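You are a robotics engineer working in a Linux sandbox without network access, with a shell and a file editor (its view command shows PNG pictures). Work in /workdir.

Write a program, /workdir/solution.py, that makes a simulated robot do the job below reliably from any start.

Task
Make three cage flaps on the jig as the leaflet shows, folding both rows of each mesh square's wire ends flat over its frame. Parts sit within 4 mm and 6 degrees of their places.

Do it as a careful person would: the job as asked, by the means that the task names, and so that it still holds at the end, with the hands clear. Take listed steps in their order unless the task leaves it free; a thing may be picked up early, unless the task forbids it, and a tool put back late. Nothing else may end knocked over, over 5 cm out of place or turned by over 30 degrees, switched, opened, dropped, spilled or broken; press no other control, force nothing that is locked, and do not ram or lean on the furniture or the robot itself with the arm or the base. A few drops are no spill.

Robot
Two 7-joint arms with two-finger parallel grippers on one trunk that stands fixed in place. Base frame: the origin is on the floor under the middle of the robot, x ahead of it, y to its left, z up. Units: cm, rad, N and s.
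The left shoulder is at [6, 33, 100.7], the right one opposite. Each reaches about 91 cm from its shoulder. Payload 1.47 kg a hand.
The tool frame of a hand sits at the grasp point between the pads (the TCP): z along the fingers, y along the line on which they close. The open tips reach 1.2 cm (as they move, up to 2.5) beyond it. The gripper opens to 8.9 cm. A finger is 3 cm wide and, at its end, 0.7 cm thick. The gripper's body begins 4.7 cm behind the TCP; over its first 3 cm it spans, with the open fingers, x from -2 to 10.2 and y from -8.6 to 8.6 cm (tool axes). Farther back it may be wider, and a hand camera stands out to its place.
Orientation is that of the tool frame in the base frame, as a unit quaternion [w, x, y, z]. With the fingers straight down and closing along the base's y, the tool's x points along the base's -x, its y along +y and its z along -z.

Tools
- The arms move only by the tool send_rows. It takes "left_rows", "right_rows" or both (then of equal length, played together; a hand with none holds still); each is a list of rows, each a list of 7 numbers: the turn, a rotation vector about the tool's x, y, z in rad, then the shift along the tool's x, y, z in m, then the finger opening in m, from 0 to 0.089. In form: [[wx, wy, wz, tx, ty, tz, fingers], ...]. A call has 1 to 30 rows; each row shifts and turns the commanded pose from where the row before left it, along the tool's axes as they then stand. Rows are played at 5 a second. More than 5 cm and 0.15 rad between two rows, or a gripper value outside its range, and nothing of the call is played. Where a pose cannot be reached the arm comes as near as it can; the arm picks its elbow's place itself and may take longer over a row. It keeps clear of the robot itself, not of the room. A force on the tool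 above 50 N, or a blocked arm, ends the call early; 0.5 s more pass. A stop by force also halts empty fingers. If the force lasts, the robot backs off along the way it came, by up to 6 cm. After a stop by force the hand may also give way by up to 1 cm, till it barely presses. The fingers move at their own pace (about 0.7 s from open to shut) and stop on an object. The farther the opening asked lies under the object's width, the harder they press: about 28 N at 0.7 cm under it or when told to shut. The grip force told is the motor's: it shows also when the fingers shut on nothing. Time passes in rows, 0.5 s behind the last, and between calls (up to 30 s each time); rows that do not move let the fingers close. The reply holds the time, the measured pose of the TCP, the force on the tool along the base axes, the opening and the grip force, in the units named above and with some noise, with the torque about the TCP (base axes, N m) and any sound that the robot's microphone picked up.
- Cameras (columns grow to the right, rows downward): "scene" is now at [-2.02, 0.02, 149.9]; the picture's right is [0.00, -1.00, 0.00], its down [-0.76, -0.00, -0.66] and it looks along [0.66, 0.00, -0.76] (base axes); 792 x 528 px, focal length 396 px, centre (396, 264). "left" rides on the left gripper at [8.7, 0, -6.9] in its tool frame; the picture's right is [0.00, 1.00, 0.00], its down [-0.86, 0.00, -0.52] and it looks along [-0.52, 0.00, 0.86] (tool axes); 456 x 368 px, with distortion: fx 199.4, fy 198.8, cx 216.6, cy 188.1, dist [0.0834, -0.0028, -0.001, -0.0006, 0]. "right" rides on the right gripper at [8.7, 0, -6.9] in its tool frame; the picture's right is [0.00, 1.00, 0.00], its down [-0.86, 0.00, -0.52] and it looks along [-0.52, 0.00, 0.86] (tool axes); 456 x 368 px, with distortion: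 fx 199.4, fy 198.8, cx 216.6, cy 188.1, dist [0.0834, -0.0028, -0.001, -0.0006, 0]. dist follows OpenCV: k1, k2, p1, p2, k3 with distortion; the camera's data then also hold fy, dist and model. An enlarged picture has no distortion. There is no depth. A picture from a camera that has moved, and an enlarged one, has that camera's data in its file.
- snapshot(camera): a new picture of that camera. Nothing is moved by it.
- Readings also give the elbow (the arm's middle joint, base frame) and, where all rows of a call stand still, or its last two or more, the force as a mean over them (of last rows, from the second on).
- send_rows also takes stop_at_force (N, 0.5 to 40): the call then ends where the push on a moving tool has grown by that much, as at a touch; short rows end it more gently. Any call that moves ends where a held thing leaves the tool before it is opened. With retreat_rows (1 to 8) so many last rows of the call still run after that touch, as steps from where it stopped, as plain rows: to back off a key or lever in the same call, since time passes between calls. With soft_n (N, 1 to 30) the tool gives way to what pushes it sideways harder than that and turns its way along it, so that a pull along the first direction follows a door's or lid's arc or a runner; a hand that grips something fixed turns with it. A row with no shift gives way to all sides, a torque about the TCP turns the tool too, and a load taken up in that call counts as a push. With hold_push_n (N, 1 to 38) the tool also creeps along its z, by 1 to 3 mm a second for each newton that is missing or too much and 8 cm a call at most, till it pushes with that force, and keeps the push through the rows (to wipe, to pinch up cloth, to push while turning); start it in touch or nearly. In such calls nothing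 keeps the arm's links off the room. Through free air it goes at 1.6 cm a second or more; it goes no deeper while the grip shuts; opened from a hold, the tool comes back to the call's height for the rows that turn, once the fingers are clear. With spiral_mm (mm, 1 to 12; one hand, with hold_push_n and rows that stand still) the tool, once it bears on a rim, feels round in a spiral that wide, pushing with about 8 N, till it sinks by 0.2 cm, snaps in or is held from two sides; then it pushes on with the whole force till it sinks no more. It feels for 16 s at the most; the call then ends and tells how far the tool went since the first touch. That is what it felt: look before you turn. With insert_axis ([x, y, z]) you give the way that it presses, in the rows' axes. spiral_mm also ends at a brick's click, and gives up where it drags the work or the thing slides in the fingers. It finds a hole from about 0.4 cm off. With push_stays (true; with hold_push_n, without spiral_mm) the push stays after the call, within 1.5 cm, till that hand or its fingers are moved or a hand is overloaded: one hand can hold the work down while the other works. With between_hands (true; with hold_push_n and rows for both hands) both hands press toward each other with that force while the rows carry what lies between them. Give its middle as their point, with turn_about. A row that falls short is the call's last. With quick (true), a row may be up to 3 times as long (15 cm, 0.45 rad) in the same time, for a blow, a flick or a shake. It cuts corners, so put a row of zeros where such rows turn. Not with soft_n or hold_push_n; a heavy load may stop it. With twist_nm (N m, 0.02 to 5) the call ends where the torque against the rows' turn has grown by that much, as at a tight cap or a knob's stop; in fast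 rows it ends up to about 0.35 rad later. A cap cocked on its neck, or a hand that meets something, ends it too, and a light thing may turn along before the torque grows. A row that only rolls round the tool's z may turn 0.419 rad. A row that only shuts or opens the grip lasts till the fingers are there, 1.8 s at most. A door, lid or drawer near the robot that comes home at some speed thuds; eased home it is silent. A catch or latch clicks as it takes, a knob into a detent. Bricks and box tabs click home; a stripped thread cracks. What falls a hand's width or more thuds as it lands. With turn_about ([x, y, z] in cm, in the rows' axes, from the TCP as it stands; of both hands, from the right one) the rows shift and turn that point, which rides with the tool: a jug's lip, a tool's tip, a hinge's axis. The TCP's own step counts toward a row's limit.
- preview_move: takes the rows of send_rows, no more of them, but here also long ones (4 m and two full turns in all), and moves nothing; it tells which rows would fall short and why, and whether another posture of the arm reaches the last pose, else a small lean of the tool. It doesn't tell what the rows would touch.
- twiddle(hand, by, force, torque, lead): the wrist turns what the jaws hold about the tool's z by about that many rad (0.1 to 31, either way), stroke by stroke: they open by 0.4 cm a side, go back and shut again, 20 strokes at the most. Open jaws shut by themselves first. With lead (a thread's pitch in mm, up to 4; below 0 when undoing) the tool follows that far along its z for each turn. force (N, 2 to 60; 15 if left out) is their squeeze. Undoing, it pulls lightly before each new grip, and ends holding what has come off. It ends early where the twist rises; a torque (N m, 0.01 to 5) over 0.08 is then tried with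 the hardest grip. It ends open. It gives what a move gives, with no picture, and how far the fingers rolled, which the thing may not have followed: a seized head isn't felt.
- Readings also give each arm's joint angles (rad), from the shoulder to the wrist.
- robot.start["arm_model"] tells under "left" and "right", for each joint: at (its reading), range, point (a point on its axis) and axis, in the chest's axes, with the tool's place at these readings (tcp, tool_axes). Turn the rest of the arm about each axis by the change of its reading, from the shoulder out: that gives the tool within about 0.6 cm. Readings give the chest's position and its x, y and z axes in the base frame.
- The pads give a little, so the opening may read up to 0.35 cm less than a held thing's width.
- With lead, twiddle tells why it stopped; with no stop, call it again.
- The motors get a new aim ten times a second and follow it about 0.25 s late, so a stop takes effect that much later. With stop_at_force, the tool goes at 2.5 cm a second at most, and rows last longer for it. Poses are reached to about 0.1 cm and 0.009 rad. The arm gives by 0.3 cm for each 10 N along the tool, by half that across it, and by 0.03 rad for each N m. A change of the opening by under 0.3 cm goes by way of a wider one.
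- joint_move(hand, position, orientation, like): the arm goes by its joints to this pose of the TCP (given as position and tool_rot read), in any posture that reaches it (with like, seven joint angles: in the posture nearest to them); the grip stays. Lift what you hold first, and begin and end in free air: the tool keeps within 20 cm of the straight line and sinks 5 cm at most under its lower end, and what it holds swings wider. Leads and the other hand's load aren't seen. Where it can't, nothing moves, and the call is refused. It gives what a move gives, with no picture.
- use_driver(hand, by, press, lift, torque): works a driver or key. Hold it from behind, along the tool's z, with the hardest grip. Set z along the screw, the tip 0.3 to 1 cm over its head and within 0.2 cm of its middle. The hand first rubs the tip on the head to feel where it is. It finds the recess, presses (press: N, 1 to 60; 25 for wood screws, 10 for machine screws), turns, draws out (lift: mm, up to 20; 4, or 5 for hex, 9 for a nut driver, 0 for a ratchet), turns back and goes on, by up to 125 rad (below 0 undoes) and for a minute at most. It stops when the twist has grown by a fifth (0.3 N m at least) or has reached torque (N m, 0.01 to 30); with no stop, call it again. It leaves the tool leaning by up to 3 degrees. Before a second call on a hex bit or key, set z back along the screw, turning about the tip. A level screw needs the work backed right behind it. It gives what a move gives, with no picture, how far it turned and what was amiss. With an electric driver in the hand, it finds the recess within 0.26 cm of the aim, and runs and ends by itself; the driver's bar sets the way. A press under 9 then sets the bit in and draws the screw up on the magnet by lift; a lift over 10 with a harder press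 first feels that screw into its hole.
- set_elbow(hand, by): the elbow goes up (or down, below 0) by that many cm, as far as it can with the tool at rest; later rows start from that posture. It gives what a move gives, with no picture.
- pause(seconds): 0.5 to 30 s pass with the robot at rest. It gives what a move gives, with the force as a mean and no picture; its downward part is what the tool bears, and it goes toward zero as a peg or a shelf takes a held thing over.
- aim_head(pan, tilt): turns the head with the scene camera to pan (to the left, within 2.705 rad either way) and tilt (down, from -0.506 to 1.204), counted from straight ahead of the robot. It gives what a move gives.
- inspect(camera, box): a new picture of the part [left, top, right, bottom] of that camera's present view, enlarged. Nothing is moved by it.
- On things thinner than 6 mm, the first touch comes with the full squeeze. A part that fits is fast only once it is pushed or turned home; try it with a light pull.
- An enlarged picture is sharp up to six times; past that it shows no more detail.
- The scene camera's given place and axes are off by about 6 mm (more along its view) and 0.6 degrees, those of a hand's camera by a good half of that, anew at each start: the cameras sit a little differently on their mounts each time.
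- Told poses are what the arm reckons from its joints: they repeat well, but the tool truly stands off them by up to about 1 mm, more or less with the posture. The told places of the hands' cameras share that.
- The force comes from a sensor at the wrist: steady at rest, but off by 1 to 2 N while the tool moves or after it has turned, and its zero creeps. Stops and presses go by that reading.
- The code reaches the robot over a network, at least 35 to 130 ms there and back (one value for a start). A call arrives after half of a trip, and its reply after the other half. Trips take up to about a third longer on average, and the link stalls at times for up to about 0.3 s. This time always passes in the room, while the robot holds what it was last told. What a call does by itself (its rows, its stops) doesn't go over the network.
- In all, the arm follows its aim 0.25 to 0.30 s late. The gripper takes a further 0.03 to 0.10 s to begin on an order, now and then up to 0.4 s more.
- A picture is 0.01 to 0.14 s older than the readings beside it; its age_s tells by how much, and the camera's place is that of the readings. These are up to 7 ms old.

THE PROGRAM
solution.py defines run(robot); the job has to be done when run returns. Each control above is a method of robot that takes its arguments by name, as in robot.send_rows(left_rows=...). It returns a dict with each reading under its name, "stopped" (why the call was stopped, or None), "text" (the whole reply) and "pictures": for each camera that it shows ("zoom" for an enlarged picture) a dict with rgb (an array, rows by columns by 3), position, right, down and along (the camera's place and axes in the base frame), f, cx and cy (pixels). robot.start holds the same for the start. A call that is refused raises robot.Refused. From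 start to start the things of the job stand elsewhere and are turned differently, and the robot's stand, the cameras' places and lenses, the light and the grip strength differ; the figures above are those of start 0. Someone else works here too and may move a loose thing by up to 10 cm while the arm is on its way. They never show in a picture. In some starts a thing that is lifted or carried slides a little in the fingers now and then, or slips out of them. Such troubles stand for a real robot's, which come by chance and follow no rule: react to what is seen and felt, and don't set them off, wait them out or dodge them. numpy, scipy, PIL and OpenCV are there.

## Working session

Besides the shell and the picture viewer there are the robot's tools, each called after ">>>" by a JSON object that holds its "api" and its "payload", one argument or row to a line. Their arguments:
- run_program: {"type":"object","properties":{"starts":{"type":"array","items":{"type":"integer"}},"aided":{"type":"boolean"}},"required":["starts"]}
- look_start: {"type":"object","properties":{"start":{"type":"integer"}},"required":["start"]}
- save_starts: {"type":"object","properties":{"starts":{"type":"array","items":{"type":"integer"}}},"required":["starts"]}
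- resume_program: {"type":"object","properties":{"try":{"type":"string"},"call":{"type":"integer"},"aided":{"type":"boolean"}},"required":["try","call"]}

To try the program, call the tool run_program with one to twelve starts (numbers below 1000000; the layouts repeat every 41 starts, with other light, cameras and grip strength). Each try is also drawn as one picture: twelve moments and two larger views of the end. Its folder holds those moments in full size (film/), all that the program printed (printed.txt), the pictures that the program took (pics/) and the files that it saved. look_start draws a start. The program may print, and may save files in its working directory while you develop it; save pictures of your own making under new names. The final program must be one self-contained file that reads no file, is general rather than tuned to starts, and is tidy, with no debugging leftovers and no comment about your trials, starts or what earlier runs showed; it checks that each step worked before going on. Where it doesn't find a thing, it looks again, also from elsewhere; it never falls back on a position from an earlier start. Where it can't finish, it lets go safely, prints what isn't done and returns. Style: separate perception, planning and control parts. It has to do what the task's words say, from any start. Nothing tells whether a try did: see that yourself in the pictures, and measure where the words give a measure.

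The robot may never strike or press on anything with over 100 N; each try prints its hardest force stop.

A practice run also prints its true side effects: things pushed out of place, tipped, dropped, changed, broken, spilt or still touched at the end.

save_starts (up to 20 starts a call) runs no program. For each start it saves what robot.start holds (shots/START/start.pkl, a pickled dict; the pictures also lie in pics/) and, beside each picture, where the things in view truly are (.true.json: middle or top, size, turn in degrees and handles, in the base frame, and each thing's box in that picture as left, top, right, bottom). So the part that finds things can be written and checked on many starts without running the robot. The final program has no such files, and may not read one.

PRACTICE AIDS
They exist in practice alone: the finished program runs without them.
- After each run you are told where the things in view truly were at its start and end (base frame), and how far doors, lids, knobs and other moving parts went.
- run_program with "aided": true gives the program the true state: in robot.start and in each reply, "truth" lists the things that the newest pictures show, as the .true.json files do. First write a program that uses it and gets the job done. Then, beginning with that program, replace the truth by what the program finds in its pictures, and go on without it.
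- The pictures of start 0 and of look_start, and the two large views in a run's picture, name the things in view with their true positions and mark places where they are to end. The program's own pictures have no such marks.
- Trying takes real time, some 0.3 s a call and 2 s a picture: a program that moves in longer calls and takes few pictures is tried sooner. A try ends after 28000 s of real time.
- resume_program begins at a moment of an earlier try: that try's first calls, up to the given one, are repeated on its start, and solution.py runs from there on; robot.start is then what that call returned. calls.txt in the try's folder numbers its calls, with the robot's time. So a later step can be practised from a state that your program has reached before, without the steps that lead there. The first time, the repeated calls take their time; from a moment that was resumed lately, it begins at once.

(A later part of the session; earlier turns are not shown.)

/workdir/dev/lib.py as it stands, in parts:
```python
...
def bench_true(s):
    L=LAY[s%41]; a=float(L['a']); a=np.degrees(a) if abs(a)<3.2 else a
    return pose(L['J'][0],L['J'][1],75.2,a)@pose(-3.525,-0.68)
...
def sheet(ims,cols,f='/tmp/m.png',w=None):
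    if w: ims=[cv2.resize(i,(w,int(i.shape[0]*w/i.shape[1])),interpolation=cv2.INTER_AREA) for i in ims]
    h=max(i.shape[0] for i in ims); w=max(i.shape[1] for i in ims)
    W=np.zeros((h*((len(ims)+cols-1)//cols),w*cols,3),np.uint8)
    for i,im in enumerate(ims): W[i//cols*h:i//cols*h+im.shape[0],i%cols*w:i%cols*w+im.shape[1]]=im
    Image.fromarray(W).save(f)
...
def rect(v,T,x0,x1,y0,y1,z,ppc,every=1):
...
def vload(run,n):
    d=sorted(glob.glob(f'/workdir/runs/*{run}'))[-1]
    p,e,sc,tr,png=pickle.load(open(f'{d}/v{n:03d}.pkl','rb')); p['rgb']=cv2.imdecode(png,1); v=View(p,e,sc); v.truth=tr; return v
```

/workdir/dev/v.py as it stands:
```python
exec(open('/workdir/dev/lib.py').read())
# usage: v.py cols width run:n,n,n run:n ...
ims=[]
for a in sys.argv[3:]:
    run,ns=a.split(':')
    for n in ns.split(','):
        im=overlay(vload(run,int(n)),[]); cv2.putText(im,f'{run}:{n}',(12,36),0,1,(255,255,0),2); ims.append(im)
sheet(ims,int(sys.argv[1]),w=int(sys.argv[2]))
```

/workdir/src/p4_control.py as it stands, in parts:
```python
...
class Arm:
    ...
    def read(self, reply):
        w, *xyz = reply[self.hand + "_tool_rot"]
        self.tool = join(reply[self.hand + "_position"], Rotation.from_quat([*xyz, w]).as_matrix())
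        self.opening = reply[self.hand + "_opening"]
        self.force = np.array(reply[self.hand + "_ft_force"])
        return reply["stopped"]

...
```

View /workdir/runs/018_start4/film.png

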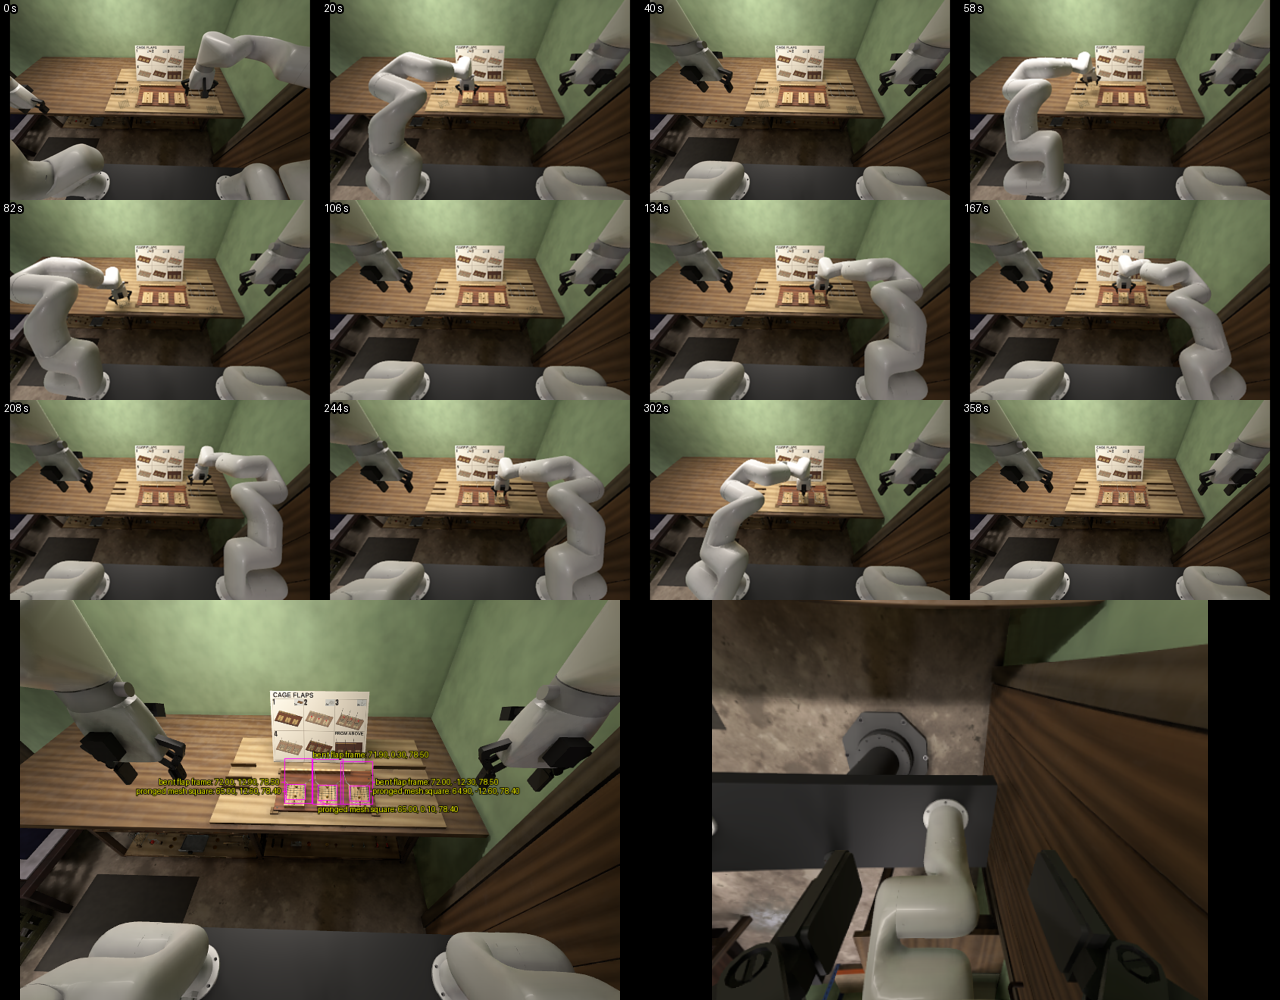

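```bash
cd /workdir; ls runs/018_start1 | grep -v pkl; cat > dev/lg.sh <<'E'
#!/bin/bash
# lg.sh run from to [v]: log lines between two call numbers
awk -v a=$2 -v b=$3 '{n=substr($1,2)+0; if(n>=a&&n<=b)print}' /workdir/runs/$1/log.txt | sed -E "s/ \[(-?[0-9.]+, ){6}-?[0-9.]+\]//; s/np.float64//g; s/, /,/g; s/'stop_at_force'/s/; s/'hold_push_n'/h/; s/ +\. send/ ./" | ( [ -n "$4" ] && cat || sed -E 's/ row-?0\.0//g' ) | cut -c1-${W:-210}
E
chmod +x dev/lg.sh; dev/lg.sh 018_start1 34 66; echo; dev/lg.sh 018_start1 218 228; echo; dev/lg.sh 018_start7 143 186
```

```text
calls.txt
film
film.png
log.txt
pics
printed.txt
solution.py
[36 42] survey 10 [('mesh',[56.44,25.48,75.15,59.35]),('mesh',[69.91,16.95,75.15,-0.12]),('frame',[71.97,26.97,77.26,-0.01]),('mesh',[55.87,-40.7,75.15,138.14]),('frame',[71.88,-47.8,77.26,0.12]),('frame',[71.9
[36 42] plan ('left','mesh',[69.91,16.95,75.15,-0.12],'->',(-10.0),'w',7.35,[-0.6,0.0,2.3,-0.0,-20.0,-0.0],(3.39))
[37 49]    . join l 0  [69.33,16.93,86.15] F [0.6,-0.1,-0.2] o 8.87 0.1 
[38 50] . l 2  [69.34,16.95,83.66] F [0.2,0.4,0.2] o 8.87 0.1 
[40 51]  spot 11 True [69.92,16.92,75.11,0.26,0.06,-0.27] inhand  square[70.0,17.0,75.4]0.0,0
[41 53] . l 4  [69.34,16.92,79.38] F [0.0,0.1,0.1] o 8.3 0.0 
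[43 54]  spot 12 True [69.93,16.91,75.1,0.24,0.07,-0.2] inhand  square[70.0,17.0,75.4]0.0,0
[43 54] lined ('left','mesh',[69.93,16.91,75.1,0.24],'->',(-10.0),'w',7.35,[-0.6,0.0,2.3,-0.0,-20.0,-0.0],(3.39))
[44 56] . l 7 {s: 4} [69.38,16.88,77.9] F [-0.2,0.4,0.4] o 8.33 0.5 stopped in row 7 (left hand): the force on the tool changed by as much as was asked; the commanded pose now lies on the row's line,as far alon
[45 58] . l 2  [69.27,16.91,77.92] F [-0.1,0.1,-0.2] o 8.87 0.0 
[46 59] . l 4  [69.31,16.9,86.14] F [0.3,0.2,-0.4] o 8.87 0.1 
[47 60]    . join l 0  [65.11,18.21,93.69] F [-0.2,0.6,-0.6] o 8.87 0.0 
[48 61] . l 2  [65.13,18.18,93.68] F [-0.1,0.3,-0.4] o 8.87 0.0 
[50 62] sweep 13 [[69.79,16.93,75.23,90.25,0.67,-0.35]] square[56.5,25.5,75.4]59.0,0 frame[71.94,27.02,77.3]0.0,0 square[70.0,17.0,75.4]0.0,0
[50 62] MISHAP in step the fingers met something beside the mesh
[50 62] plan ('right','mesh',[55.87,-40.7,75.15,138.14],'->',(-10.0),'w',7.35,[-0.0,-0.0,1.89,180.0,0.0,-0.0],(1.36))
[51 67]    . join l 0  [31.95,33.0,117.75] F [0.3,0.2,-0.3] o 8.87 0.0 
[52 69]    . join r 0  [55.88,-40.69,86.12] F [1.1,0.4,1.9] o 8.87 0.1 
[53 70] . r 2  [55.87,-40.65,83.68] F [0.7,0.4,1.9] o 8.87 0.1 
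[55 71]  spot 14 True [55.86,-40.58,75.13,137.99,-0.44,0.32] inhand  square[56.0,-40.6,75.4]-42.0,0
[56 73] . r 4  [55.86,-40.55,78.97] F [0.7,-0.2,1.8] o 8.3 0.0 
[58 74]  spot 15 True [55.88,-40.57,75.14,138.02,-0.42,0.31] inhand  square[56.0,-40.6,75.4]-42.0,0
[58 74] lined ('right','mesh',[55.88,-40.57,75.14,138.02],'->',(-10.0),'w',7.35,[-0.0,-0.0,1.89,180.0,0.0,-0.0],(1.36))
[59 76] . r 7 {s: 4} [55.86,-40.56,77.02] F [0.4,0.3,-0.2] o 8.3 0.1 
[60 78] . r 2  [55.88,-40.56,77.02] F [0.4,0.2,2.1] o 7.34 12.3 
[61 79] . r 3 {s: 6} [55.83,-40.57,78.49] F [-0.4,0.1,-0.4] o 7.34 12.4 
[62 80] . r 4  [55.81,-40.53,82.66] F [0.1,0.2,-0.3] o 7.34 12.5 
[64 82]  spot 16 True [55.79,-40.59,80.72,137.61,-0.21,0.25] inhand [0.05,-0.03,-1.89,179.45,0.14,-0.14] square[55.9,-40.6,81.0]-42.0,0
[65 86] . r 17  [64.83,-9.99,82.61] F [-0.2,-0.1,-0.6] o 7.34 12.8 

[218 276] . r 1  [64.67,-22.61,81.6] F [-0.1,-0.1,0.0] o 6.87 11.6 
[220 278]  watch 51 [64.93,-22.53,78.18,-0.17,0.28,-0.03]
[220 278]  spot 51 True [64.96,-22.63,80.24,-0.18,0.23,-0.12] inhand [0.29,-0.01,-1.39,-0.06,0.23,0.11] square[65.0,-22.5,78.4]0.0,0 frame[64.94,-22.68,80.2]0.0,0
[221 279] . r 3 {s: 3} [64.73,-22.62,81.48] F [0.3,-0.2,1.5] o 6.87 12.6 
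[222 280] . r 2  [64.71,-22.6,81.37] F [0.1,-1.4,0.3] o 7.07 0.0 
[223 281] . r 2  [64.72,-22.59,81.51] F [-0.5,-1.3,2.1] o 6.66 2.0 
[224 283] . r 4  [64.64,-22.49,82.03] F [-0.1,0.1,-0.1] o 6.56 0.0 stopped in row 3 (right hand): the held thing left the tool; the commanded pose is now the measured one
[225 284] . r 3  [64.57,-22.59,83.56] F [0.3,0.1,-0.4] o 6.56 0.1 
[226 285] . r 2  [64.57,-22.59,83.57] F [0.1,-0.1,-0.3] o 8.87 0.1 
[228 286]  watch 52 [64.96,-22.51,78.19,-0.1,0.17,-0.0]
[228 286]  spot 52 True [64.92,-22.44,78.52,-1.17,0.17,-0.11] inhand  square[64.9,-22.4,78.4]0.0,0 frame[64.94,-22.45,78.5]-1.0,0 row1.1
[228 286] LAID frame [-0.04,0.08,0.32,-1.07,-0.0,-0.1]

[143 164]  watch 37 [53.07,-38.85,78.22,-45.3,0.26,0.01]
[143 164]  spot 37 True [53.13,-38.75,78.54,-46.18,0.23,0.03] inhand  square[53.1,-38.9,78.4]-45.0,0 frame[53.02,-38.74,78.5]-46.0,0
[143 164] LAID frame [-0.03,0.12,0.32,-0.88,-0.03,0.02]
[143 164] plan ('right','frame',[39.64,-62.18,77.32,-44.34],'->',(-30.0),'w',6.88,[-0.25,0.0,1.42,0.0,0.0,-0.0],(1.48))
[144 165] . r 2  [52.84,-38.7,86.35] F [0.1,0.2,0.0] o 8.89 0.0 
[145 167]    . join r 0  [39.33,-62.06,86.22] F [0.1,0.3,-0.1] o 8.89 0.1 
[146 168] . r 2  [39.45,-62.04,83.68] F [0.0,0.0,0.3] o 8.89 0.0 
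[148 169]  spot 38 True [39.6,-62.2,77.38,-45.44,0.26,0.36] inhand  frame[39.54,-62.14,77.3]-45.0,0
[149 170] . r 3  [39.43,-61.98,80.84] F [0.3,0.3,0.0] o 7.96 0.0 
[151 171]  spot 39 True [39.61,-62.21,77.34,-45.48,0.24,0.38] inhand  frame[39.54,-62.14,77.3]-45.0,0
[151 171] lined ('right','frame',[39.61,-62.21,77.34,-45.48],'->',(-30.0),'w',6.88,[-0.25,0.0,1.42,0.0,0.0,-0.0],(1.48))
[152 174] . r 7 {s: 4} [39.45,-62.02,78.79] F [-0.3,0.1,-0.1] o 7.96 0.1 
[153 175] . r 2  [39.45,-62.01,78.81] F [-0.4,0.3,0.6] o 6.88 10.8 
[154 176] . r 4 {s: 6} [39.42,-61.99,80.32] F [0.0,-0.1,-0.1] o 6.88 10.9 
[155 178] . r 3  [39.43,-61.97,82.36] F [0.0,-0.1,-0.5] o 6.88 10.9 
[157 179]  spot 40 True [39.62,-62.16,80.86,-45.55,0.2,0.25] inhand [0.29,-0.0,-1.47,-0.16,-0.15,0.02] frame[39.54,-62.14,80.8]-45.0,0
[158 180] . r 5  [34.43,-56.95,82.4] F [0.1,-0.4,-0.2] o 6.88 11.0 
[159 185] . r 21  [61.75,-29.83,82.3] F [0.1,-0.1,0.0] o 6.88 10.5 
[161 186]  watch 41 [61.91,-30.04,78.22,-45.29,0.23,0.02]
[161 186]  spot 41 True [61.94,-30.08,80.81,-45.03,0.42,0.49] inhand [0.32,-0.05,-1.48,-0.11,-0.03,0.3] frame[61.94,-30.04,80.8]-45.0,0 square[61.9,-30.1,78.4]-45.0,0
[162 187] . r 2  [61.71,-29.81,81.75] F [0.1,-0.1,-0.1] o 6.88 10.4 
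[164 188]  watch 42 [61.91,-30.03,78.22,-45.33,0.28,0.05]
[164 188]  spot 42 True [61.92,-30.05,80.32,-45.51,0.33,-0.28] inhand [0.32,-0.04,-1.48,-0.12,-0.04,0.01] frame[61.84,-30.04,80.3]-45.0,1 square[61.9,-30.1,78.4]-45.0,0
[165 190] . r 3 {s: 3} [61.77,-29.8,81.48] F [0.1,0.1,1.3] o 6.88 10.3 
[166 191] . r 2  [61.71,-29.86,81.45] F [0.0,-0.1,0.0] o 7.09 0.1 
[167 192] . r 2  [61.66,-29.85,81.44] F [-0.1,0.0,-0.1] o 6.62 0.1 
[168 194] . r 4  [61.66,-29.83,83.71] F [0.0,-0.3,-0.3] o 6.62 0.1 
[169 195] . r 2  [61.66,-29.83,83.71] F [0.0,-0.2,-0.2] o 9.07 0.0 
[171 196] MISHAP in watch a mesh has come off its place
[172 197] . r 2  [61.66,-29.83,83.71] F [-0.2,-0.1,-0.2] o 9.07 0.0 
[173 198] . r 2  [61.69,-29.79,86.15] F [-0.1,-0.3,-0.2] o 9.07 0.0 
[174 200]    . join r 0  [56.91,-30.36,93.69] F [-0.2,-0.1,0.4] o 8.89 0.0 
[175 201] . r 2  [56.94,-30.34,93.67] F [-0.1,0.0,0.3] o 8.89 0.1 
[177 202] sweep 44 [[58.93,-28.2,79.64,-5.62,10.56,-5.56]] square[53.1,-38.9,78.4]-45.0,0 frame[58.64,-28.28,78.3]-4.0,12 square[59.3,-28.2,79.4]-3.0,12 frame[53.02,-38.74,78.5]-46.0,0 row0.2
[177 202] plan ('right','mesh',[61.92,-30.05,78.22,-45.43],'->',(-30.0),'w',7.35,[1.26,0.0,1.89,0.0,0.0,-0.0],(0.72))
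[178 207]    . join r 0  [62.84,-30.99,86.19] F [-0.1,-0.1,-0.1] o 8.89 0.0 
[179 208] . r 2  [62.75,-30.95,85.06] F [0.0,0.1,0.0] o 8.89 0.1 
[181 209]  spot 45 True [59.32,-28.18,79.22,-4.84,10.47,-6.08] inhand  frame[58.64,-28.28,78.3]-4.0,12 square[59.3,-28.2,79.4]-3.0,12 row-1.3 row0.2
[182 211] . r 2  [62.85,-30.95,86.2] F [0.0,0.0,-0.1] o 8.89 0.1 
[183 212]    . join r 0  [59.67,-28.01,86.21] F [0.0,0.3,-0.3] o 8.89 0.0 
[184 213] . r 2  [59.67,-27.99,83.66] F [0.1,0.2,-0.2] o 8.89 0.0 
[185 214] . r 2  [59.71,-28.01,83.1] F [-0.1,-0.1,0.0] o 8.28 0.1 
```

```bash
cd /workdir; dev/lg.sh 018_start1 185 194; echo; dev/lg.sh 018_start1 76 96 | grep -v watch; echo; dev/lg.sh 018_start7 186 293 | grep -v ' \. \|watch' | cut -c1-170;  python3 dev/v.py 4 480 018_start7:42,43,44,52 018_start1:12,41,42,63
```

```text
[185 238] . l 2  [64.65,2.37,81.63] F [-0.1,-0.2,-0.2] o 6.94 12.0 
[187 240]  watch 44 [64.97,2.46,78.11,0.34,0.3,-0.03]
[187 240]  spot 44 True [64.95,2.35,80.11,0.18,0.45,0.14] inhand [0.31,-0.02,-1.53,0.07,0.1,0.6] frame[64.94,2.32,80.2]0.0,0 square[65.1,2.4,78.4]0.0,0
[188 241] . l 3 {s: 3} [64.69,2.37,81.44] F [-0.4,0.0,2.3] o 6.94 11.5 
[189 242] . l 2  [64.68,2.4,81.31] F [-0.1,0.4,-0.3] o 7.28 5.4 
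[190 243] . l 2  [64.68,2.4,81.31] F [-0.2,0.5,0.0] o 6.73 4.5 
[191 245] . l 4  [64.73,2.37,83.53] F [-0.1,0.3,-0.5] o 6.73 4.2 
[192 246] . l 2  [64.72,2.37,83.5] F [0.1,0.2,-0.2] o 8.87 0.0 
[194 247]  watch 45 [64.97,2.48,78.14,0.32,0.32,-0.01]
[194 247]  spot 45 True [64.8,2.62,78.45,-1.07,0.38,-0.11] inhand  frame[64.74,2.55,78.5]-1.0,0 square[64.9,2.5,78.4]-1.0,0 row17.3 row17.7
[194 247] LAID frame [-0.18,0.14,0.31,-1.39,0.05,-0.09]
[194 247] plan ('right','frame',[71.88,-47.8,77.26,0.12],'->',(-22.5),'w',6.88,[-0.25,0.0,1.42,0.0,0.0,-0.0],(1.55))

[76 97]  spot 19 True [64.9,-10.02,78.13,179.97,-0.32,0.31] inhand  square[65.0,-10.0,78.4]0.0,0
[76 97] LAID mesh [-0.05,-0.02,-0.04,-179.88,-0.09,0.25]
[76 97] plan ('left','mesh',[69.79,16.93,75.23,90.25],'->',(2.5),'w',7.35,[-0.0,-0.0,1.89,180.0,0.0,-0.0],(2.76))
[77 99] . r 3  [65.04,-9.97,86.22] F [-0.1,0.5,0.2] o 8.87 0.1 
[78 102]    . join r 0  [31.99,-33.0,117.75] F [0.4,0.0,0.0] o 8.87 0.1 
[79 105]    . join l 0  [69.83,16.96,86.15] F [0.1,0.3,-0.5] o 8.87 0.0 
[80 106] . l 2  [69.78,17.03,83.67] F [0.0,0.4,-0.1] o 8.87 0.0 
[82 107]  spot 20 True [69.96,17.0,75.15,0.37,0.33,0.44] inhand  square[70.0,17.0,75.4]0.0,0
[83 110] . l 2  [69.77,16.91,86.13] F [-0.1,0.0,-0.7] o 8.87 0.1 
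[84 112]    . join l 0  [69.6,13.4,86.11] F [0.1,0.3,-0.2] o 8.87 0.0 
[85 114] . l 2  [69.62,13.38,83.56] F [-0.2,0.0,-0.6] o 8.87 0.2 
[86 115] . l 3  [69.58,13.42,80.13] F [0.0,0.2,-0.1] o 1.29 0.0 
[88 116]  spot 21 True [69.9,16.93,75.07,0.45,0.59,-0.07] inhand  square[70.0,17.0,75.4]0.0,0
[88 116] lined ('left','mesh',[69.9,16.93,75.07,0.45],'->',(2.5),'w',0.1,[-0.42,-3.6,3.05,-0.0,-10.0,-0.0],(3.25))
[89 118] . l 7 {s: 4} [69.55,13.27,78.11] F [-0.1,0.2,0.5] o 1.29 0.0 
[90 120] . l 2  [69.55,13.27,78.1] F [0.1,0.0,0.1] o 0.14 17.2 
[91 121] . l 3 {s: 6} [69.54,13.29,79.54] F [0.2,0.4,0.0] o 0.14 16.9 
[92 122] . l 4  [69.56,13.26,83.75] F [0.1,0.4,-0.1] o 0.14 16.8 
[94 124]  spot 22 True [69.9,16.82,80.71,0.64,0.51,0.24] inhand [-0.12,3.56,-3.0,0.32,10.02,0.44] square[70.0,16.9,81.1]0.0,0
[95 126] . l 9  [64.48,-1.08,83.63] F [0.2,0.2,0.2] o 0.14 16.9 

[187 215]  spot 46 True [59.3,-28.25,79.22,-4.98,10.52,-6.34] inhand  frame[58.64,-28.28,78.3]-4.0,12 square[59.3,-28.2,79.4]-3.0,12 row-1.3 row0.2
[187 215] lined ('right','mesh',[59.3,-28.25,79.22,-4.98],'->',(-30.0),'w',7.35,[0.0,0.0,1.89,0.0,0.0,-0.0],(1.78))
[193 222]  spot 47 True [59.34,-28.34,81.71,-4.82,10.13,-6.96] inhand [0.02,-0.04,-1.96,0.2,-0.56,-0.77] frame[58.74,-28.38,80.8]-4.0,12 square[59.4,-28.3,81.9]-3.0,12 ro
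[196 225]  spot 48 True [61.9,-30.0,80.84,-45.18,0.3,-0.04] inhand [0.03,-0.04,-1.96,0.1,-0.62,-0.77] frame[61.46,-29.73,81.1]-44.0,0 square[61.9,-30.0,81.1]-45.0,0 row-1
[199 227]  spot 49 True [61.91,-30.01,80.25,-45.68,0.31,0.03] inhand [0.02,-0.05,-1.95,0.11,-0.62,-0.7] frame[61.54,-29.74,80.6]-45.0,0 square[61.9,-30.0,80.5]-45.0,0 row
[205 233]  spot 50 True [61.84,-30.07,78.22,-45.28,0.32,0.03] inhand  frame[61.64,-29.94,78.5]-45.0,0 square[61.8,-30.1,78.4]-45.0,0 row0.2 row-1.3
[205 233] LAID mesh [-0.02,-0.1,-0.03,0.03,0.05,0.05]
[205 233] plan ('right','frame',[58.93,-28.2,79.64,-5.62],'->',(-30.0),'w',6.88,[-0.25,0.0,1.42,0.0,0.0,-0.0],(0.71))
[210 238]  spot 51 True [61.6,-30.05,78.58,-45.0,0.06,-0.35] inhand  frame[61.64,-29.94,78.5]-45.0,0 square[61.8,-30.1,78.4]-45.0,0 row-1.3 row0.2
[215 243]  spot 52 True [61.7,-29.95,78.56,-44.94,0.06,0.12] inhand  frame[61.64,-29.94,78.5]-45.0,0 square[61.8,-30.1,78.4]-45.0,0 row0.2 row-1.3
[215 243] lined ('right','frame',[61.7,-29.95,78.56,-44.94],'->',(-30.0),'w',0.22,[7.28,4.97,1.99,8.0,0.0,-0.0],(5.69))
[221 250]  spot 53 True [61.67,-29.93,80.79,-45.15,0.17,0.51] inhand [-7.87,-3.86,-2.02,-8.32,0.32,0.3] frame[61.54,-29.94,80.7]-45.0,0 square[61.8,-30.1,78.4]-45.0,0 row
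[226 253]  spot 55 True [61.88,-30.01,80.73,-45.13,0.18,0.15] inhand [-7.85,-3.89,-2.07,-8.29,0.44,0.4] frame[61.74,-30.04,80.7]-45.0,0 square[61.8,-30.1,78.4]-45.0,0 row
[231 257]  spot 57 True [61.9,-30.2,79.98,-45.12,0.1,0.44] inhand [-7.88,-3.89,-2.03,-8.28,0.35,0.7] frame[61.84,-30.24,79.9]-45.0,0 square[61.8,-30.1,78.4]-45.0,0 row0.2
[237 261]  spot 59 True [61.91,-30.06,79.95,-45.62,0.09,0.32] inhand [-7.89,-3.89,-2.1,-8.28,0.36,1.09] frame[61.84,-30.14,79.9]-45.0,0 square[61.8,-30.1,78.4]-45.0,0 row
[243 264]  spot 61 True [61.88,-30.1,80.03,-45.13,0.68,0.45] inhand [-7.91,-3.89,-2.07,-8.29,0.48,1.32] frame[61.84,-30.14,79.9]-45.0,1 square[61.8,-30.1,78.4]-45.0,0 row
[249 272]  spot 62 True [61.92,-30.18,78.58,-45.02,0.06,0.07] inhand  frame[61.84,-30.24,78.5]-45.0,0 square[61.8,-30.1,78.4]-45.0,0 row0.2 row-1.3
[249 272] LAID frame [-0.0,-0.24,0.23,0.23,-0.44,0.13]
[249 272] plan ('right','frame',[84.16,-17.4,77.32,-44.88],'->',(-47.7),'w',6.88,[-1.58,0.0,1.94,0.0,-45.0,-0.0],(4.9))
[254 278]  spot 63 True [84.13,-17.62,77.3,-45.24,-0.1,-0.11] inhand  frame[84.04,-17.64,77.3]-45.0,0
[257 280]  spot 64 True [84.12,-17.62,77.31,-45.24,-0.01,-0.14] inhand  frame[84.04,-17.64,77.3]-45.0,0
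[257 280] lined ('right','frame',[84.12,-17.62,77.31,-45.24],'->',(-47.7),'w',6.88,[-1.58,0.0,1.94,0.0,-45.0,-0.0],(4.91))
[263 287]  spot 65 True [84.23,-17.6,80.88,-45.22,0.05,-0.27] inhand [-0.17,-0.0,-2.54,0.18,44.95,-0.03] frame[84.14,-17.54,80.9]-45.0,0
[267 295]  spot 66 True [44.16,-47.77,80.76,-45.25,0.71,0.37] inhand [-0.16,0.0,-2.56,0.2,45.08,0.29] square[44.2,-47.7,78.4]-45.0,0 frame[44.04,-47.64,80.7]-45.0,1
[270 298]  spot 67 True [44.15,-47.8,79.99,-45.22,-0.17,0.12] inhand [-0.15,-0.01,-2.56,0.25,45.0,0.4] square[44.3,-47.6,78.4]-45.0,0 frame[44.04,-47.74,80.0]-45.0,0
[274 300]  spot 68 True [44.13,-47.77,79.98,-45.77,-0.03,-0.15] inhand [-0.17,-0.01,-2.5,0.23,45.1,0.18] square[44.3,-47.6,78.5]-45.0,1 frame[44.04,-47.74,80.0]-45.0,0
[278 303]  spot 69 True [44.25,-47.77,79.98,-45.94,-0.04,-0.14] inhand [-0.15,-0.0,-2.55,0.26,45.05,0.29] square[44.4,-47.6,78.5]-45.0,2 frame[44.22,-47.64,79.9]-46.0,0
[282 306]  spot 70 True [44.24,-47.72,79.99,-45.95,-0.09,-0.16] inhand [-0.13,-0.0,-2.53,0.24,45.0,0.26] square[44.4,-47.6,78.6]-45.0,2 frame[44.12,-47.54,80.0]-46.0,0
[286 309]  spot 71 True [44.26,-47.7,79.99,-45.94,-0.15,-0.54] inhand [-0.15,0.0,-2.53,0.16,44.76,0.05] square[44.4,-47.6,78.6]-45.0,3 frame[44.22,-47.54,80.0]-46.0,0 row
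[293 317]  spot 72 True [44.09,-47.65,78.55,-45.68,0.06,0.26] inhand  square[44.2,-47.8,78.4]-45.0,0 frame[43.94,-47.64,78.5]-45.0,0 row-0.2 row0.1
[293 317] LAID frame [-0.14,-0.09,0.31,-0.36,-0.03,0.17]
```

View /tmp/m.png

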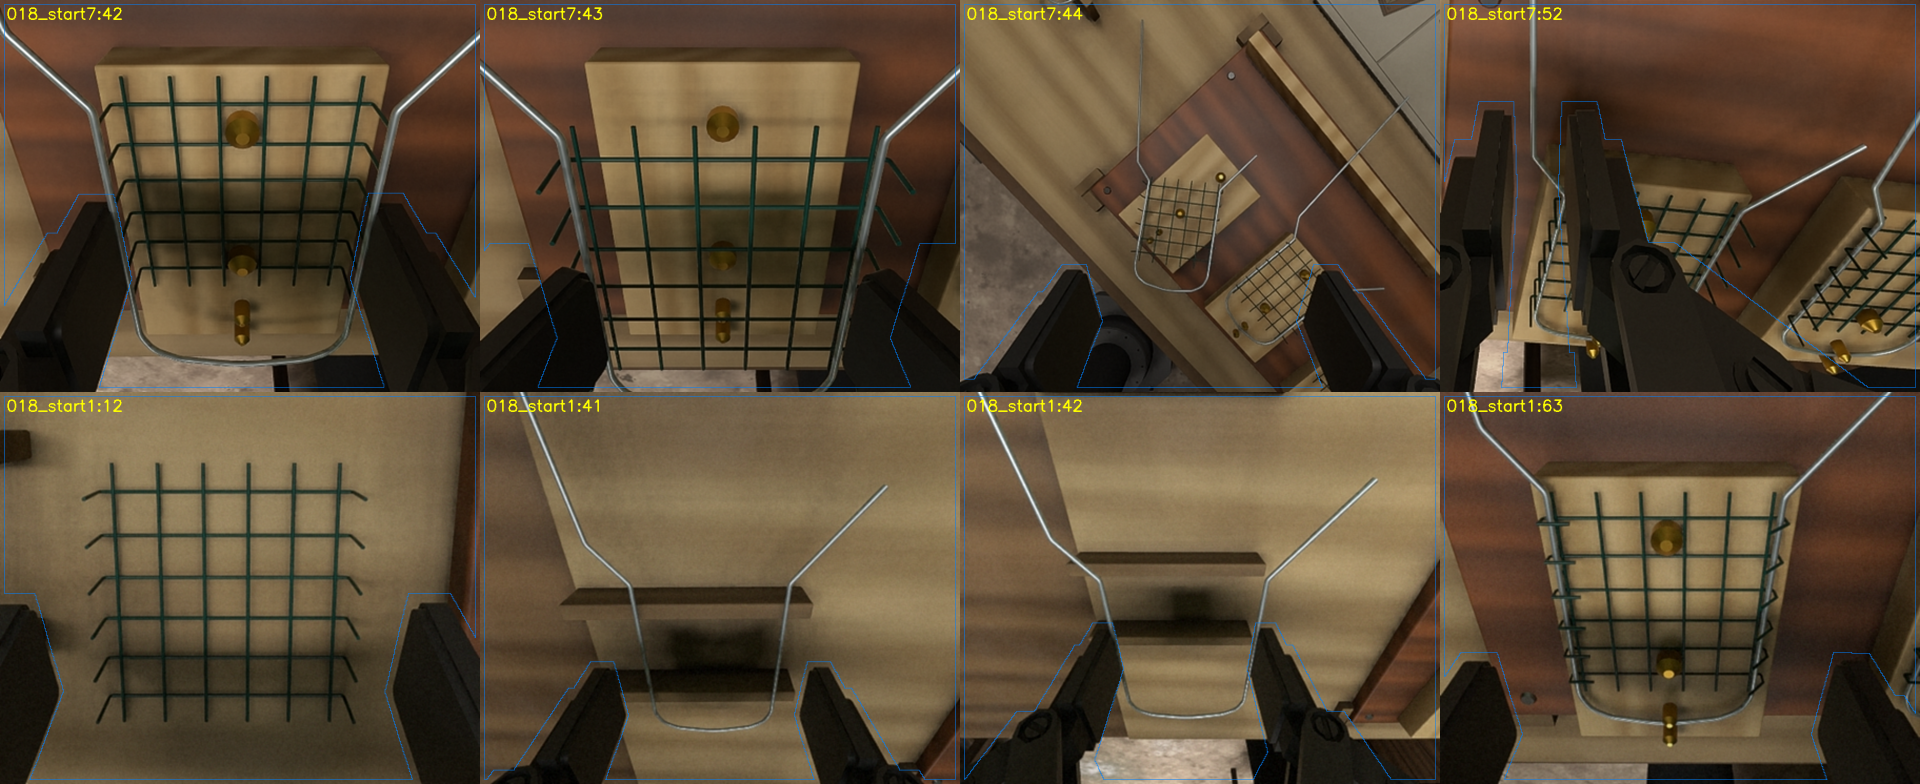

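```bash
cd /workdir; grep -n '^ *4[34]\b' runs/018_start1/calls.txt | cut -c1-600; dev/lg.sh 018_start1 288 321; cat > /tmp/a3.py <<'E'
exec(open('/workdir/dev/lib.py').read())
B=bench_true(1)
ims=[rect(vload('018_start1',13),B,0,12,20,36,2.0,40),rect(vload('018_start1',11),B,0,12,20,36,2.0,40)]
sheet(ims,2)
E
python3 /tmp/a3.py; cat runs/013*/printed.txt | cut -c1-150 | head -12; ls runs
```

```text
43:43 53.9 s inspect
44:44 56.2 s send_rows
[288 365]  watch 59 [64.98,2.48,78.14,0.34,0.25,0.02]
[288 365] CHECK 59 [21,21] [[-0.11,0.04,-0.01,-1.44,0.11,0.12],[-0.18,0.14,0.32,-1.4,0.13,-0.11]] frame[64.74,2.55,78.5]-1.0,0 square[64.9,2.5,78.4]-1.0,0 row17.3 row17.7
[289 367] . l 3  [65.04,2.47,80.95] F [-0.1,-0.1,0.3] o 8.09 0.1 
[290 369] . l 5  [65.1,2.1,81.37] F [-0.2,-0.3,0.0] o 5.47 0.0 stopped in row 5 (left hand): the held thing left the tool; the commanded pose is now the measured one
[291 370] . l 2  [65.02,2.46,82.09] F [-0.2,0.0,-0.3] o 5.37 0.0 
[292 372] . l 2  [63.99,2.46,82.64] F [0.1,0.1,0.0] o 5.37 0.0 
[293 373] . l 2  [64.01,2.5,82.65] F [-0.1,0.1,-0.3] o 8.87 0.1 
[295 374]  watch 60 [64.97,2.47,78.13,0.3,0.32,-0.06]
[295 374] CHECK 60 [54,39] [[-0.04,0.06,0.02,-0.09,0.04,0.09],[-0.1,0.13,0.31,-0.15,0.09,-0.06]] frame[64.84,2.62,78.5]0.0,0 square[65.0,2.6,78.4]0.0,0 row36.5 row51.3
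[296 376] . l 3  [64.92,5.63,82.41] F [-0.1,0.2,0.1] o 8.87 0.0 
[297 377] . l 2  [64.93,5.61,82.41] F [-0.1,0.3,-0.3] o 0.0 17.6 
[298 378] . l 2  [64.93,5.62,81.7] F [0.0,0.2,0.0] o 0.0 17.1 
[299 381] . l 10 {h: 16} [65.23,5.49,81.06] F [-3.1,3.5,15.5] o 0.0 14.8 
[300 382] . l 3  [64.93,5.51,81.83] F [0.0,0.1,-0.3] o 0.0 16.6 
[301 384] . l 4  [64.95,-0.78,82.44] F [0.2,0.4,-0.5] o 0.0 17.2 
[302 385] . l 2  [64.93,-0.77,81.82] F [0.0,-0.1,-0.3] o 0.0 17.2 
[303 388] . l 10 {h: 16} [65.15,-1.1,81.19] F [-1.5,-4.2,15.0] o 0.0 16.7 
[304 389] . l 3  [64.94,-0.35,81.68] F [-0.1,-0.4,0.9] o 0.0 15.1 
[305 390] . l 3  [64.92,-0.43,86.19] F [0.0,0.3,-0.5] o 0.0 17.9 
[306 391]    . join l 0  [64.0,2.43,86.19] F [0.1,0.2,-0.1] o 0.0 17.6 
[307 392] . l 3  [63.97,2.5,82.62] F [0.1,0.2,-0.2] o 0.0 17.4 
[308 394] . l 2  [63.96,2.49,82.62] F [0.2,0.3,-0.3] o 8.84 0.3 
[310 395]  watch 61 [64.96,2.53,78.11,0.34,0.29,-0.0]
[310 395] CHECK 61 [90,48] [[0.01,0.09,0.02,0.0,0.03,-0.14],[0.04,0.08,0.32,-1.0,0.12,-0.08]] frame[65.04,2.65,78.5]-1.0,0 square[65.0,2.7,78.4]0.0,0 row44.7 row89.8
[311 397] . l 3  [65.0,-0.59,82.4] F [-0.1,0.2,-0.2] o 8.84 0.1 
[312 398] . l 2  [65.0,-0.58,82.42] F [0.2,0.2,-0.2] o 0.0 16.6 
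[313 400] . l 2  [64.98,-0.56,81.72] F [-0.2,0.1,0.3] o 0.0 17.3 
[314 402] . l 10 {h: 18} [65.23,-1.1,81.16] F [-1.5,-4.7,17.1] o 0.0 17.3 
[315 404] . l 3  [64.89,-0.78,81.69] F [-0.5,-4.5,1.1] o 0.0 16.6 
[316 405] . l 3  [65.02,-0.42,85.99] F [-0.1,0.1,-0.4] o 0.0 17.0 
[317 406]    . join l 0  [64.07,2.56,86.23] F [-0.1,0.1,0.2] o 0.0 16.6 
[318 407] . l 3  [63.97,2.55,82.57] F [-0.1,0.0,-0.3] o 0.0 17.2 
[319 409] . l 2  [63.97,2.56,82.58] F [0.0,0.0,-0.2] o 8.87 0.2 
[321 410]  watch 62 [64.96,2.53,78.1,0.34,0.29,0.03]
[321 410] CHECK 62 [90,48] [[-0.05,0.09,0.03,0.01,-0.05,-0.18],[-0.02,0.09,0.32,-1.05,0.13,-0.14]] frame[64.94,2.65,78.5]-1.0,0 square[65.0,2.7,78.4]0.0,0 row44.7 row89.8
overF left t 53.0 p [71.76, 36.98, 84.25] err [ 0.06  0.   -0.05] [ 0.11 -0.23 -0.23] F [-0.2, 0.2, -0.1] T [-0.02, -0.02, 0.0] o 8.21 g 0.0 stop 
inF left t 55.0 p [71.74, 36.92, 78.81] err [ 0.04  -0.06  -0.009] [ 0.11 -0.11 -0.23] F [0.3, 0.0, 0.1] T [0.01, 0.04, 0.0] o 8.21 g 0.1 stop 
grip left t 56.6 p [71.74, 36.93, 78.84] err [ 0.04  -0.05   0.021] [ 0.   -0.11 -0.23] F [0.0, 0.1, 0.1] T [-0.01, 0.01, 0.01] o 6.88 g 15.7 stop 
lift left t 58.6 p [71.73, 36.93, 84.27] err [ 0.03 -0.05 -0.03] [ 0.11 -0.11 -0.23] F [0.2, 0.1, -0.6] T [-0.01, 0.04, 0.0] o 6.88 g 15.8 stop 
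      frame[79.1, 37.2, 82.7]-90.0,0 jig[68.5, 0.7, 77.1]-90.0,0
over left t 61.3 p [64.8, 12.41, 84.14] err [ 0.05  0.01 -0.06] [ 0.11 -0.11 -0.23] F [0.2, 0.1, -0.1] T [-0.02, 0.04, 0.01] o 6.88 g 16.3 stop 
hover left t 63.1 p [64.81, 12.53, 81.5] err [ 0.06  -0.02  -0.019] [ 0.11 -0.11 -0.23] F [0.2, 0.0, 0.2] T [-0.01, 0.02, 0.0] o 6.88 g 16.0 stop 
      square[65.0, 12.4, 78.4]-90.0,0 frame[72.2, 12.8, 80.0]-90.0,0 row-0.0 row-0.0 jig[68.5, 0.7, 77.1]-90.0,0
let left t 64.3 p [64.8, 12.54, 81.51] err [ 0.05  -0.01  -0.009] [ 0.11 -0.11 -0.23] F [0.2, 0.0, 0.2] T [0.01, 0.03, 0.0] o 7.56 g 0.0 stop 
4.38]
left joints allow a turn about the tool's z of: [3.84, -3.142]
chest position: [0.01, -0.01, 100.7]
002_start4
003_start4
004_start4
005_start4
006_start4
007_start4
008_start4
009_start4
011_start4
012_start4
013_start4
014_start1
014_start10
014_start16
014_start17
014_start22
014_start7
015_start1
015_start10
015_start16
015_start22
015_start7
016_start4
017_start4
018_start1
018_start4
018_start7
```

View /tmp/m.png

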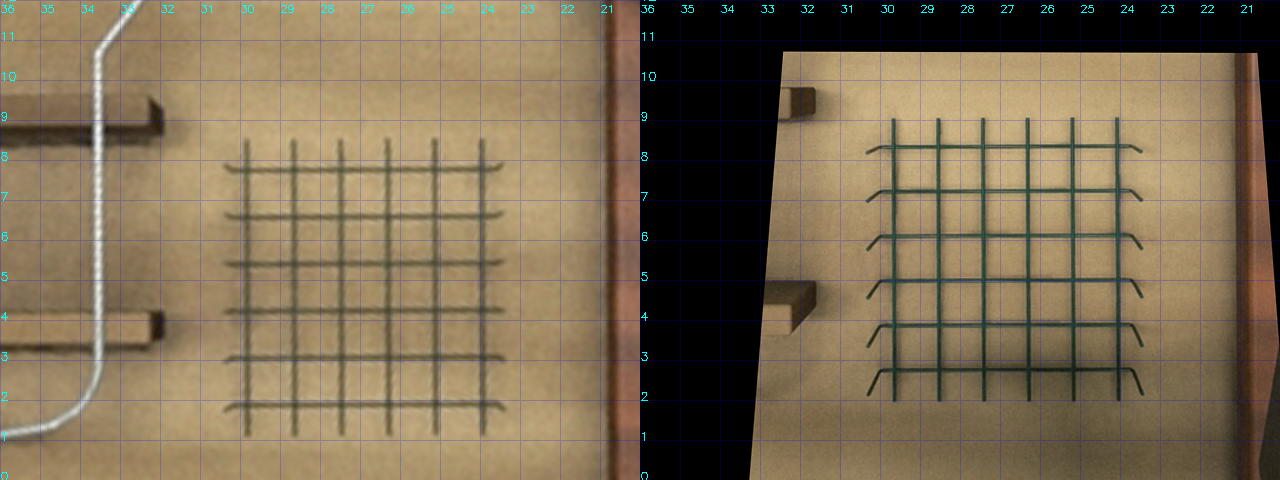

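```bash
cd /workdir; grep -h 'tip height' runs/0*/printed.txt | cut -c1-170; cat dev/base.py | sed -n 15,90p; python3 dev/v.py 2 900 018_start1:60,62
```

```text
tip height 1.1612867083610325
tip height 1.1446944914540325
tip height 1.0905246170201934
tip height 0.990001537279241
tip height 0.9000015372792376
tip height 0.9603534503160205
tip height 0.6542000038096631
tip height 0.5452620794699072
tip height 0.38482621481138324
tip height 0.29526207946990723
tip height 0.9681360134997874
tip height 0.9081360134997851      square[65.1, 12.5, 78.4]-90.0,0 frame[72.2, 12.8, 78.5]-90.0,0 row56.4 row47.6 jig[68.5, 0.8, 77.1]-90.0,0
tip height 0.89813601349978      square[65.1, 12.5, 78.4]-91.0,0 frame[72.2, 12.8, 78.5]-90.0,0 row57.1 row47.6 jig[68.5, 0.8, 77.1]-90.0,0
tip height 0.5681360134997817      square[65.1, 12.4, 78.4]-91.0,0 frame[72.2, 12.7, 78.5]-91.0,0 row83.2 row47.6 jig[68.5, 0.8, 77.1]-90.0,0
tip height 0.42813601349978114      square[65.1, 12.4, 78.4]-91.0,0 frame[72.2, 12.7, 78.5]-91.0,1 row92.4 row47.6 jig[68.5, 0.8, 77.1]-90.0,0
tip height 0.3181360134997817      square[65.1, 12.4, 78.4]-91.0,0 frame[72.2, 12.7, 78.5]-91.0,0 row102.3 row47.6 jig[68.5, 0.7, 77.1]-90.0,0
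tip height 0.3081360134997908      square[65.1, 12.4, 78.4]-91.0,0 frame[72.2, 12.7, 78.5]-91.0,0 row102.7 row47.6 jig[68.5, 0.7, 77.1]-90.0,0
tip height 1.0881360134997777
tip height 1.0181360134997846      square[64.9, 12.6, 78.4]-90.0,0 frame[72.0, 12.9, 78.5]-90.0,0 row47.7 row102.7 jig[68.5, 0.7, 77.1]-90.0,0
tip height 0.9481360134997772      square[64.9, 12.6, 78.4]-90.0,0 frame[72.0, 13.0, 78.5]-90.0,0 row47.7 row102.7 jig[68.5, 0.7, 77.1]-90.0,0
tip height 0.9181360134997902      square[64.9, 12.6, 78.4]-90.0,0 frame[72.1, 13.0, 78.5]-90.0,0 row47.7 row102.7 jig[68.5, 0.8, 77.1]-90.0,0
tip height 0.5181360134997846      square[65.0, 12.6, 78.4]-90.0,0 frame[72.1, 13.0, 78.5]-90.0,0 row85.1 row102.7 jig[68.5, 0.8, 77.1]-90.0,0
tip height 0.4681360134997874      square[65.0, 12.6, 78.4]-90.0,1 frame[72.1, 13.0, 78.5]-90.0,1 row88.3 row102.7 jig[68.5, 0.8, 77.1]-90.0,0
tip height 0.43813601349978626      square[65.1, 12.6, 78.4]-90.0,1 frame[72.2, 13.0, 78.5]-90.0,1 row90.3 row102.7 jig[68.5, 0.8, 77.1]-90.0,0
o 3.0 tip height 0.24 left t 55.4 p [64.96, 12.32, 80.9] err [ 0.04 -0.08  0.  ] [ 0.11 -0.11  0.  ] F [-0.2, 0.0, 0.8] T [0.0, 0.01, 0.01] o 3.01 g 0.0 stop stopped in r
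o 4.0 tip height 0.19 left t 61.4 p [64.96, 12.41, 80.77] err [0.04 0.01 0.  ] [ 0.11 -0.11  0.  ] F [-0.1, 0.0, 0.4] T [0.0, 0.0, 0.0] o 4.0 g 0.1 stop stopped in row 14
o 4.6 tip height 0.62 left t 67.1 p [64.95, 12.38, 81.13] err [ 0.03 -0.02  0.  ] [ 0.11 -0.11  0.  ] F [0.0, 0.2, 0.5] T [-0.04, 0.02, 0.0] o 4.59 g 0.1 stop stopped in 
o 5.0 tip height 0.61 left t 72.5 p [64.97, 12.38, 81.07] err [ 0.05 -0.02  0.  ] [ 0.11 -0.11  0.  ] F [0.1, 0.3, 0.7] T [-0.05, 0.01, 0.0] o 4.99 g 0.2 stop stopped in 
o 5.36 tip height 0.60 left t 77.7 p [64.96, 12.37, 81.0] err [ 0.04 -0.03  0.  ] [ 0.11 -0.11  0.  ] F [0.0, 0.1, 0.7] T [-0.01, 0.01, 0.01] o 5.39 g 0.0 stop stopped in
o 5.7 tip height 0.74 left t 82.7 p [64.9, 12.39, 81.08] err [-0.02 -0.01  0.  ] [ 0.11 -0.11  0.  ] F [0.0, 0.2, 0.5] T [-0.01, -0.02, -0.01] o 5.64 g 0.1 stop stopped i
o 6.1 tip height 0.74 left t 88.0 p [64.95, 12.35, 81.0] err [ 0.03 -0.05  0.  ] [ 0.11 -0.11  0.  ] F [0.1, 0.0, 0.6] T [-0.02, 0.01, 0.0] o 6.11 g 0.1 stop stopped in r
    return R@Rot.from_rotvec([0,np.radians(tilt),0]).as_matrix()@Rot.from_rotvec([np.radians(roll),0,0]).as_matrix()
CAM=np.array([8.7,0,-6.9]); CAMDIR=np.array([-0.517,0,0.856])
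class Dev:
    def __init__(s,robot):
        s.r=robot; s.last=robot.start; s.n=0
        if 'left_position' not in s.last: s.last=robot.pause(seconds=0.5)
        s.open={h:min(8.9,s.last[h+'_opening']) for h in('left','right')}
        for h in s.open:
            if s.last[h+'_grasp_force']>3: s.open[h]=max(0,s.open[h]-0.7)
        s.C={h:s.pose(h) for h in s.open}
    def pose(s,h): return np.array(s.last[h+'_position']),q2R(s.last[h+'_tool_rot'])
    def show(s,h,tag=''):
        r=s.last
        print(tag,h,'t',r['clock'],'p',r[h+'_position'],'err',s.pose(h)[0]-s.C[h][0],np.degrees(Rot.from_matrix(s.C[h][1].T@s.pose(h)[1]).as_rotvec()).round(2),'F',r[h+'_ft_force'],'T',r[h+'_wrist_torque'],'o',r[h+'_opening'],'g',r[h+'_grasp_force'],'stop',(r['stopped'] or '')[:60])
    def truth(s,r=None,key=''):
        for t in (r or s.last).get('truth') or []:
            if key in t['name']: print('    ',t['name'],t['centre'],t.get('yaw'),t.get('tilt'),t.get('now'),t.get('foot_top_z'))
    def jm(s,h,p,R,like=None):
        kw={} if like is None else {'like':like}
        s.last=s.r.joint_move(hand=h,position=[float(v) for v in p],orientation=R2q(R),**kw); s.C[h]=(np.array(p,float),R); return s.last
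    def rows(s,h,rows,**kw):
        s.last=s.r.send_rows(**{h+'_rows':[[float(v) for v in r] for r in rows]},**kw); return s.last
    def path(s,h,pts,**kw):
        """pts: list of (p,R,o)"""
        for i in range(0,len(pts),30):
            p0,R0=s.C[h]; rows=[]; pp,RR=p0,R0
            for p,R,o in pts[i:i+30]:
                p=np.array(p,float)
                rows.append(list(Rot.from_matrix(RR.T@R).as_rotvec())+list(RR.T@(p-pp)/100)+[o/100]); pp,RR=p,R
            s.rows(h,rows,**kw); s.open[h]=o; s.C[h]=(pp,RR)
            if s.last['stopped']:
                m,Rm=s.pose(h); d=pp-p0
                if np.linalg.norm(d)>1e-6 and 'lies on the row' in s.last['text']:
                    d=d/np.linalg.norm(d); s.C[h]=(p0+d*((m-p0)@d),RR)
                else: s.C[h]=(m,Rm)
                break
        return s.last
    def go(s,h,p,R=None,o=None,step=3.0,still=0,fine=0.25,**kw):
        p0,R0=s.C[h]; p=np.array(p,float)
        if R is None: R=R0
        if o is None: o=s.open[h]
        w=Rot.from_matrix(R0.T@R).as_rotvec(); d=p-p0; L=np.linalg.norm(d)
        tail=[]
        if fine and L>2*fine and step>fine: tail=[(p,R,o)]; d=d*(L-fine)/L
        n=int(max(1,np.ceil(np.linalg.norm(d)/step),np.ceil(np.linalg.norm(w)/0.12)))
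        pts=[(p0+d*(i+1)/n,R0@Rot.from_rotvec(w*(i+1)/n).as_matrix(),o) for i in range(n)]+tail+[(p,R,o)]*still
        return s.path(h,pts,**kw)
    def grip(s,h,o,n=2):
        s.open[h]=o
        return s.rows(h,[[0]*6+[o/100]]*n)
    def zoom(s,cam,box,name):
        r=s.r.inspect(camera=cam,box=[float(b) for b in box])
        p=dict(r['pictures']['zoom']); p['truth']=r.get('truth'); p['read']={k:v for k,v in s.last.items() if k not in('pictures','text','arm_model')}
        pickle.dump(p,open(name+'.pkl','wb')); return r
    def snap(s,cam,name):
        r=s.r.snapshot(camera=cam)
        p=dict(r['pictures'][cam]); p['truth']=r.get('truth'); p['read']={k:v for k,v in s.last.items() if k not in('pictures','text','arm_model')}
        pickle.dump(p,open(name+'.pkl','wb')); return r
    def zoom_at(s,h,P,half,name):
        p,R=s.pose(h)
        v=R.T@(np.array(P,float)-p)-CAM
        z=v@CAMDIR; u=216.6+199.4*v[1]/z; w=188.1+198.8*(v@np.array([-0.856,0,-0.517]))/z
        k=199.4*half/z
        return s.zoom(h,[max(0,u-k*1.24),max(0,w-k),min(456,u+k*1.24),min(368,w+k)],name)
def view(P,dist,yaw,tilt):
    R=toolR(yaw,tilt)
    return np.array(P,float)-R@(CAM+CAMDIR*dist),R
def tip(o): return 1.2+np.sqrt(5.5**2-(o/2-0.9)**2)-4.204
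def near(r,P,rad=12):
    for t in r.get('truth') or []:
        if np.linalg.norm(np.array(t['centre'][:2])-P[:2])<rad: print('    ',t['name'],t['centre'],t.get('yaw'),t.get('tilt'),t.get('now'),t.get('foot_top_z'))
def brief(r,P,rad=8):
    o=[]
    for t in r.get('truth') or []:
        if np.linalg.norm(np.array(t['centre'][:2])-P[:2])<rad or 'jig' in t['name']:
            o.append(f"row{t['now']}" if 'now' in t else f"{t['name'].split()[-1]}{t['centre']}{t['yaw']},{t['tilt']}")
```

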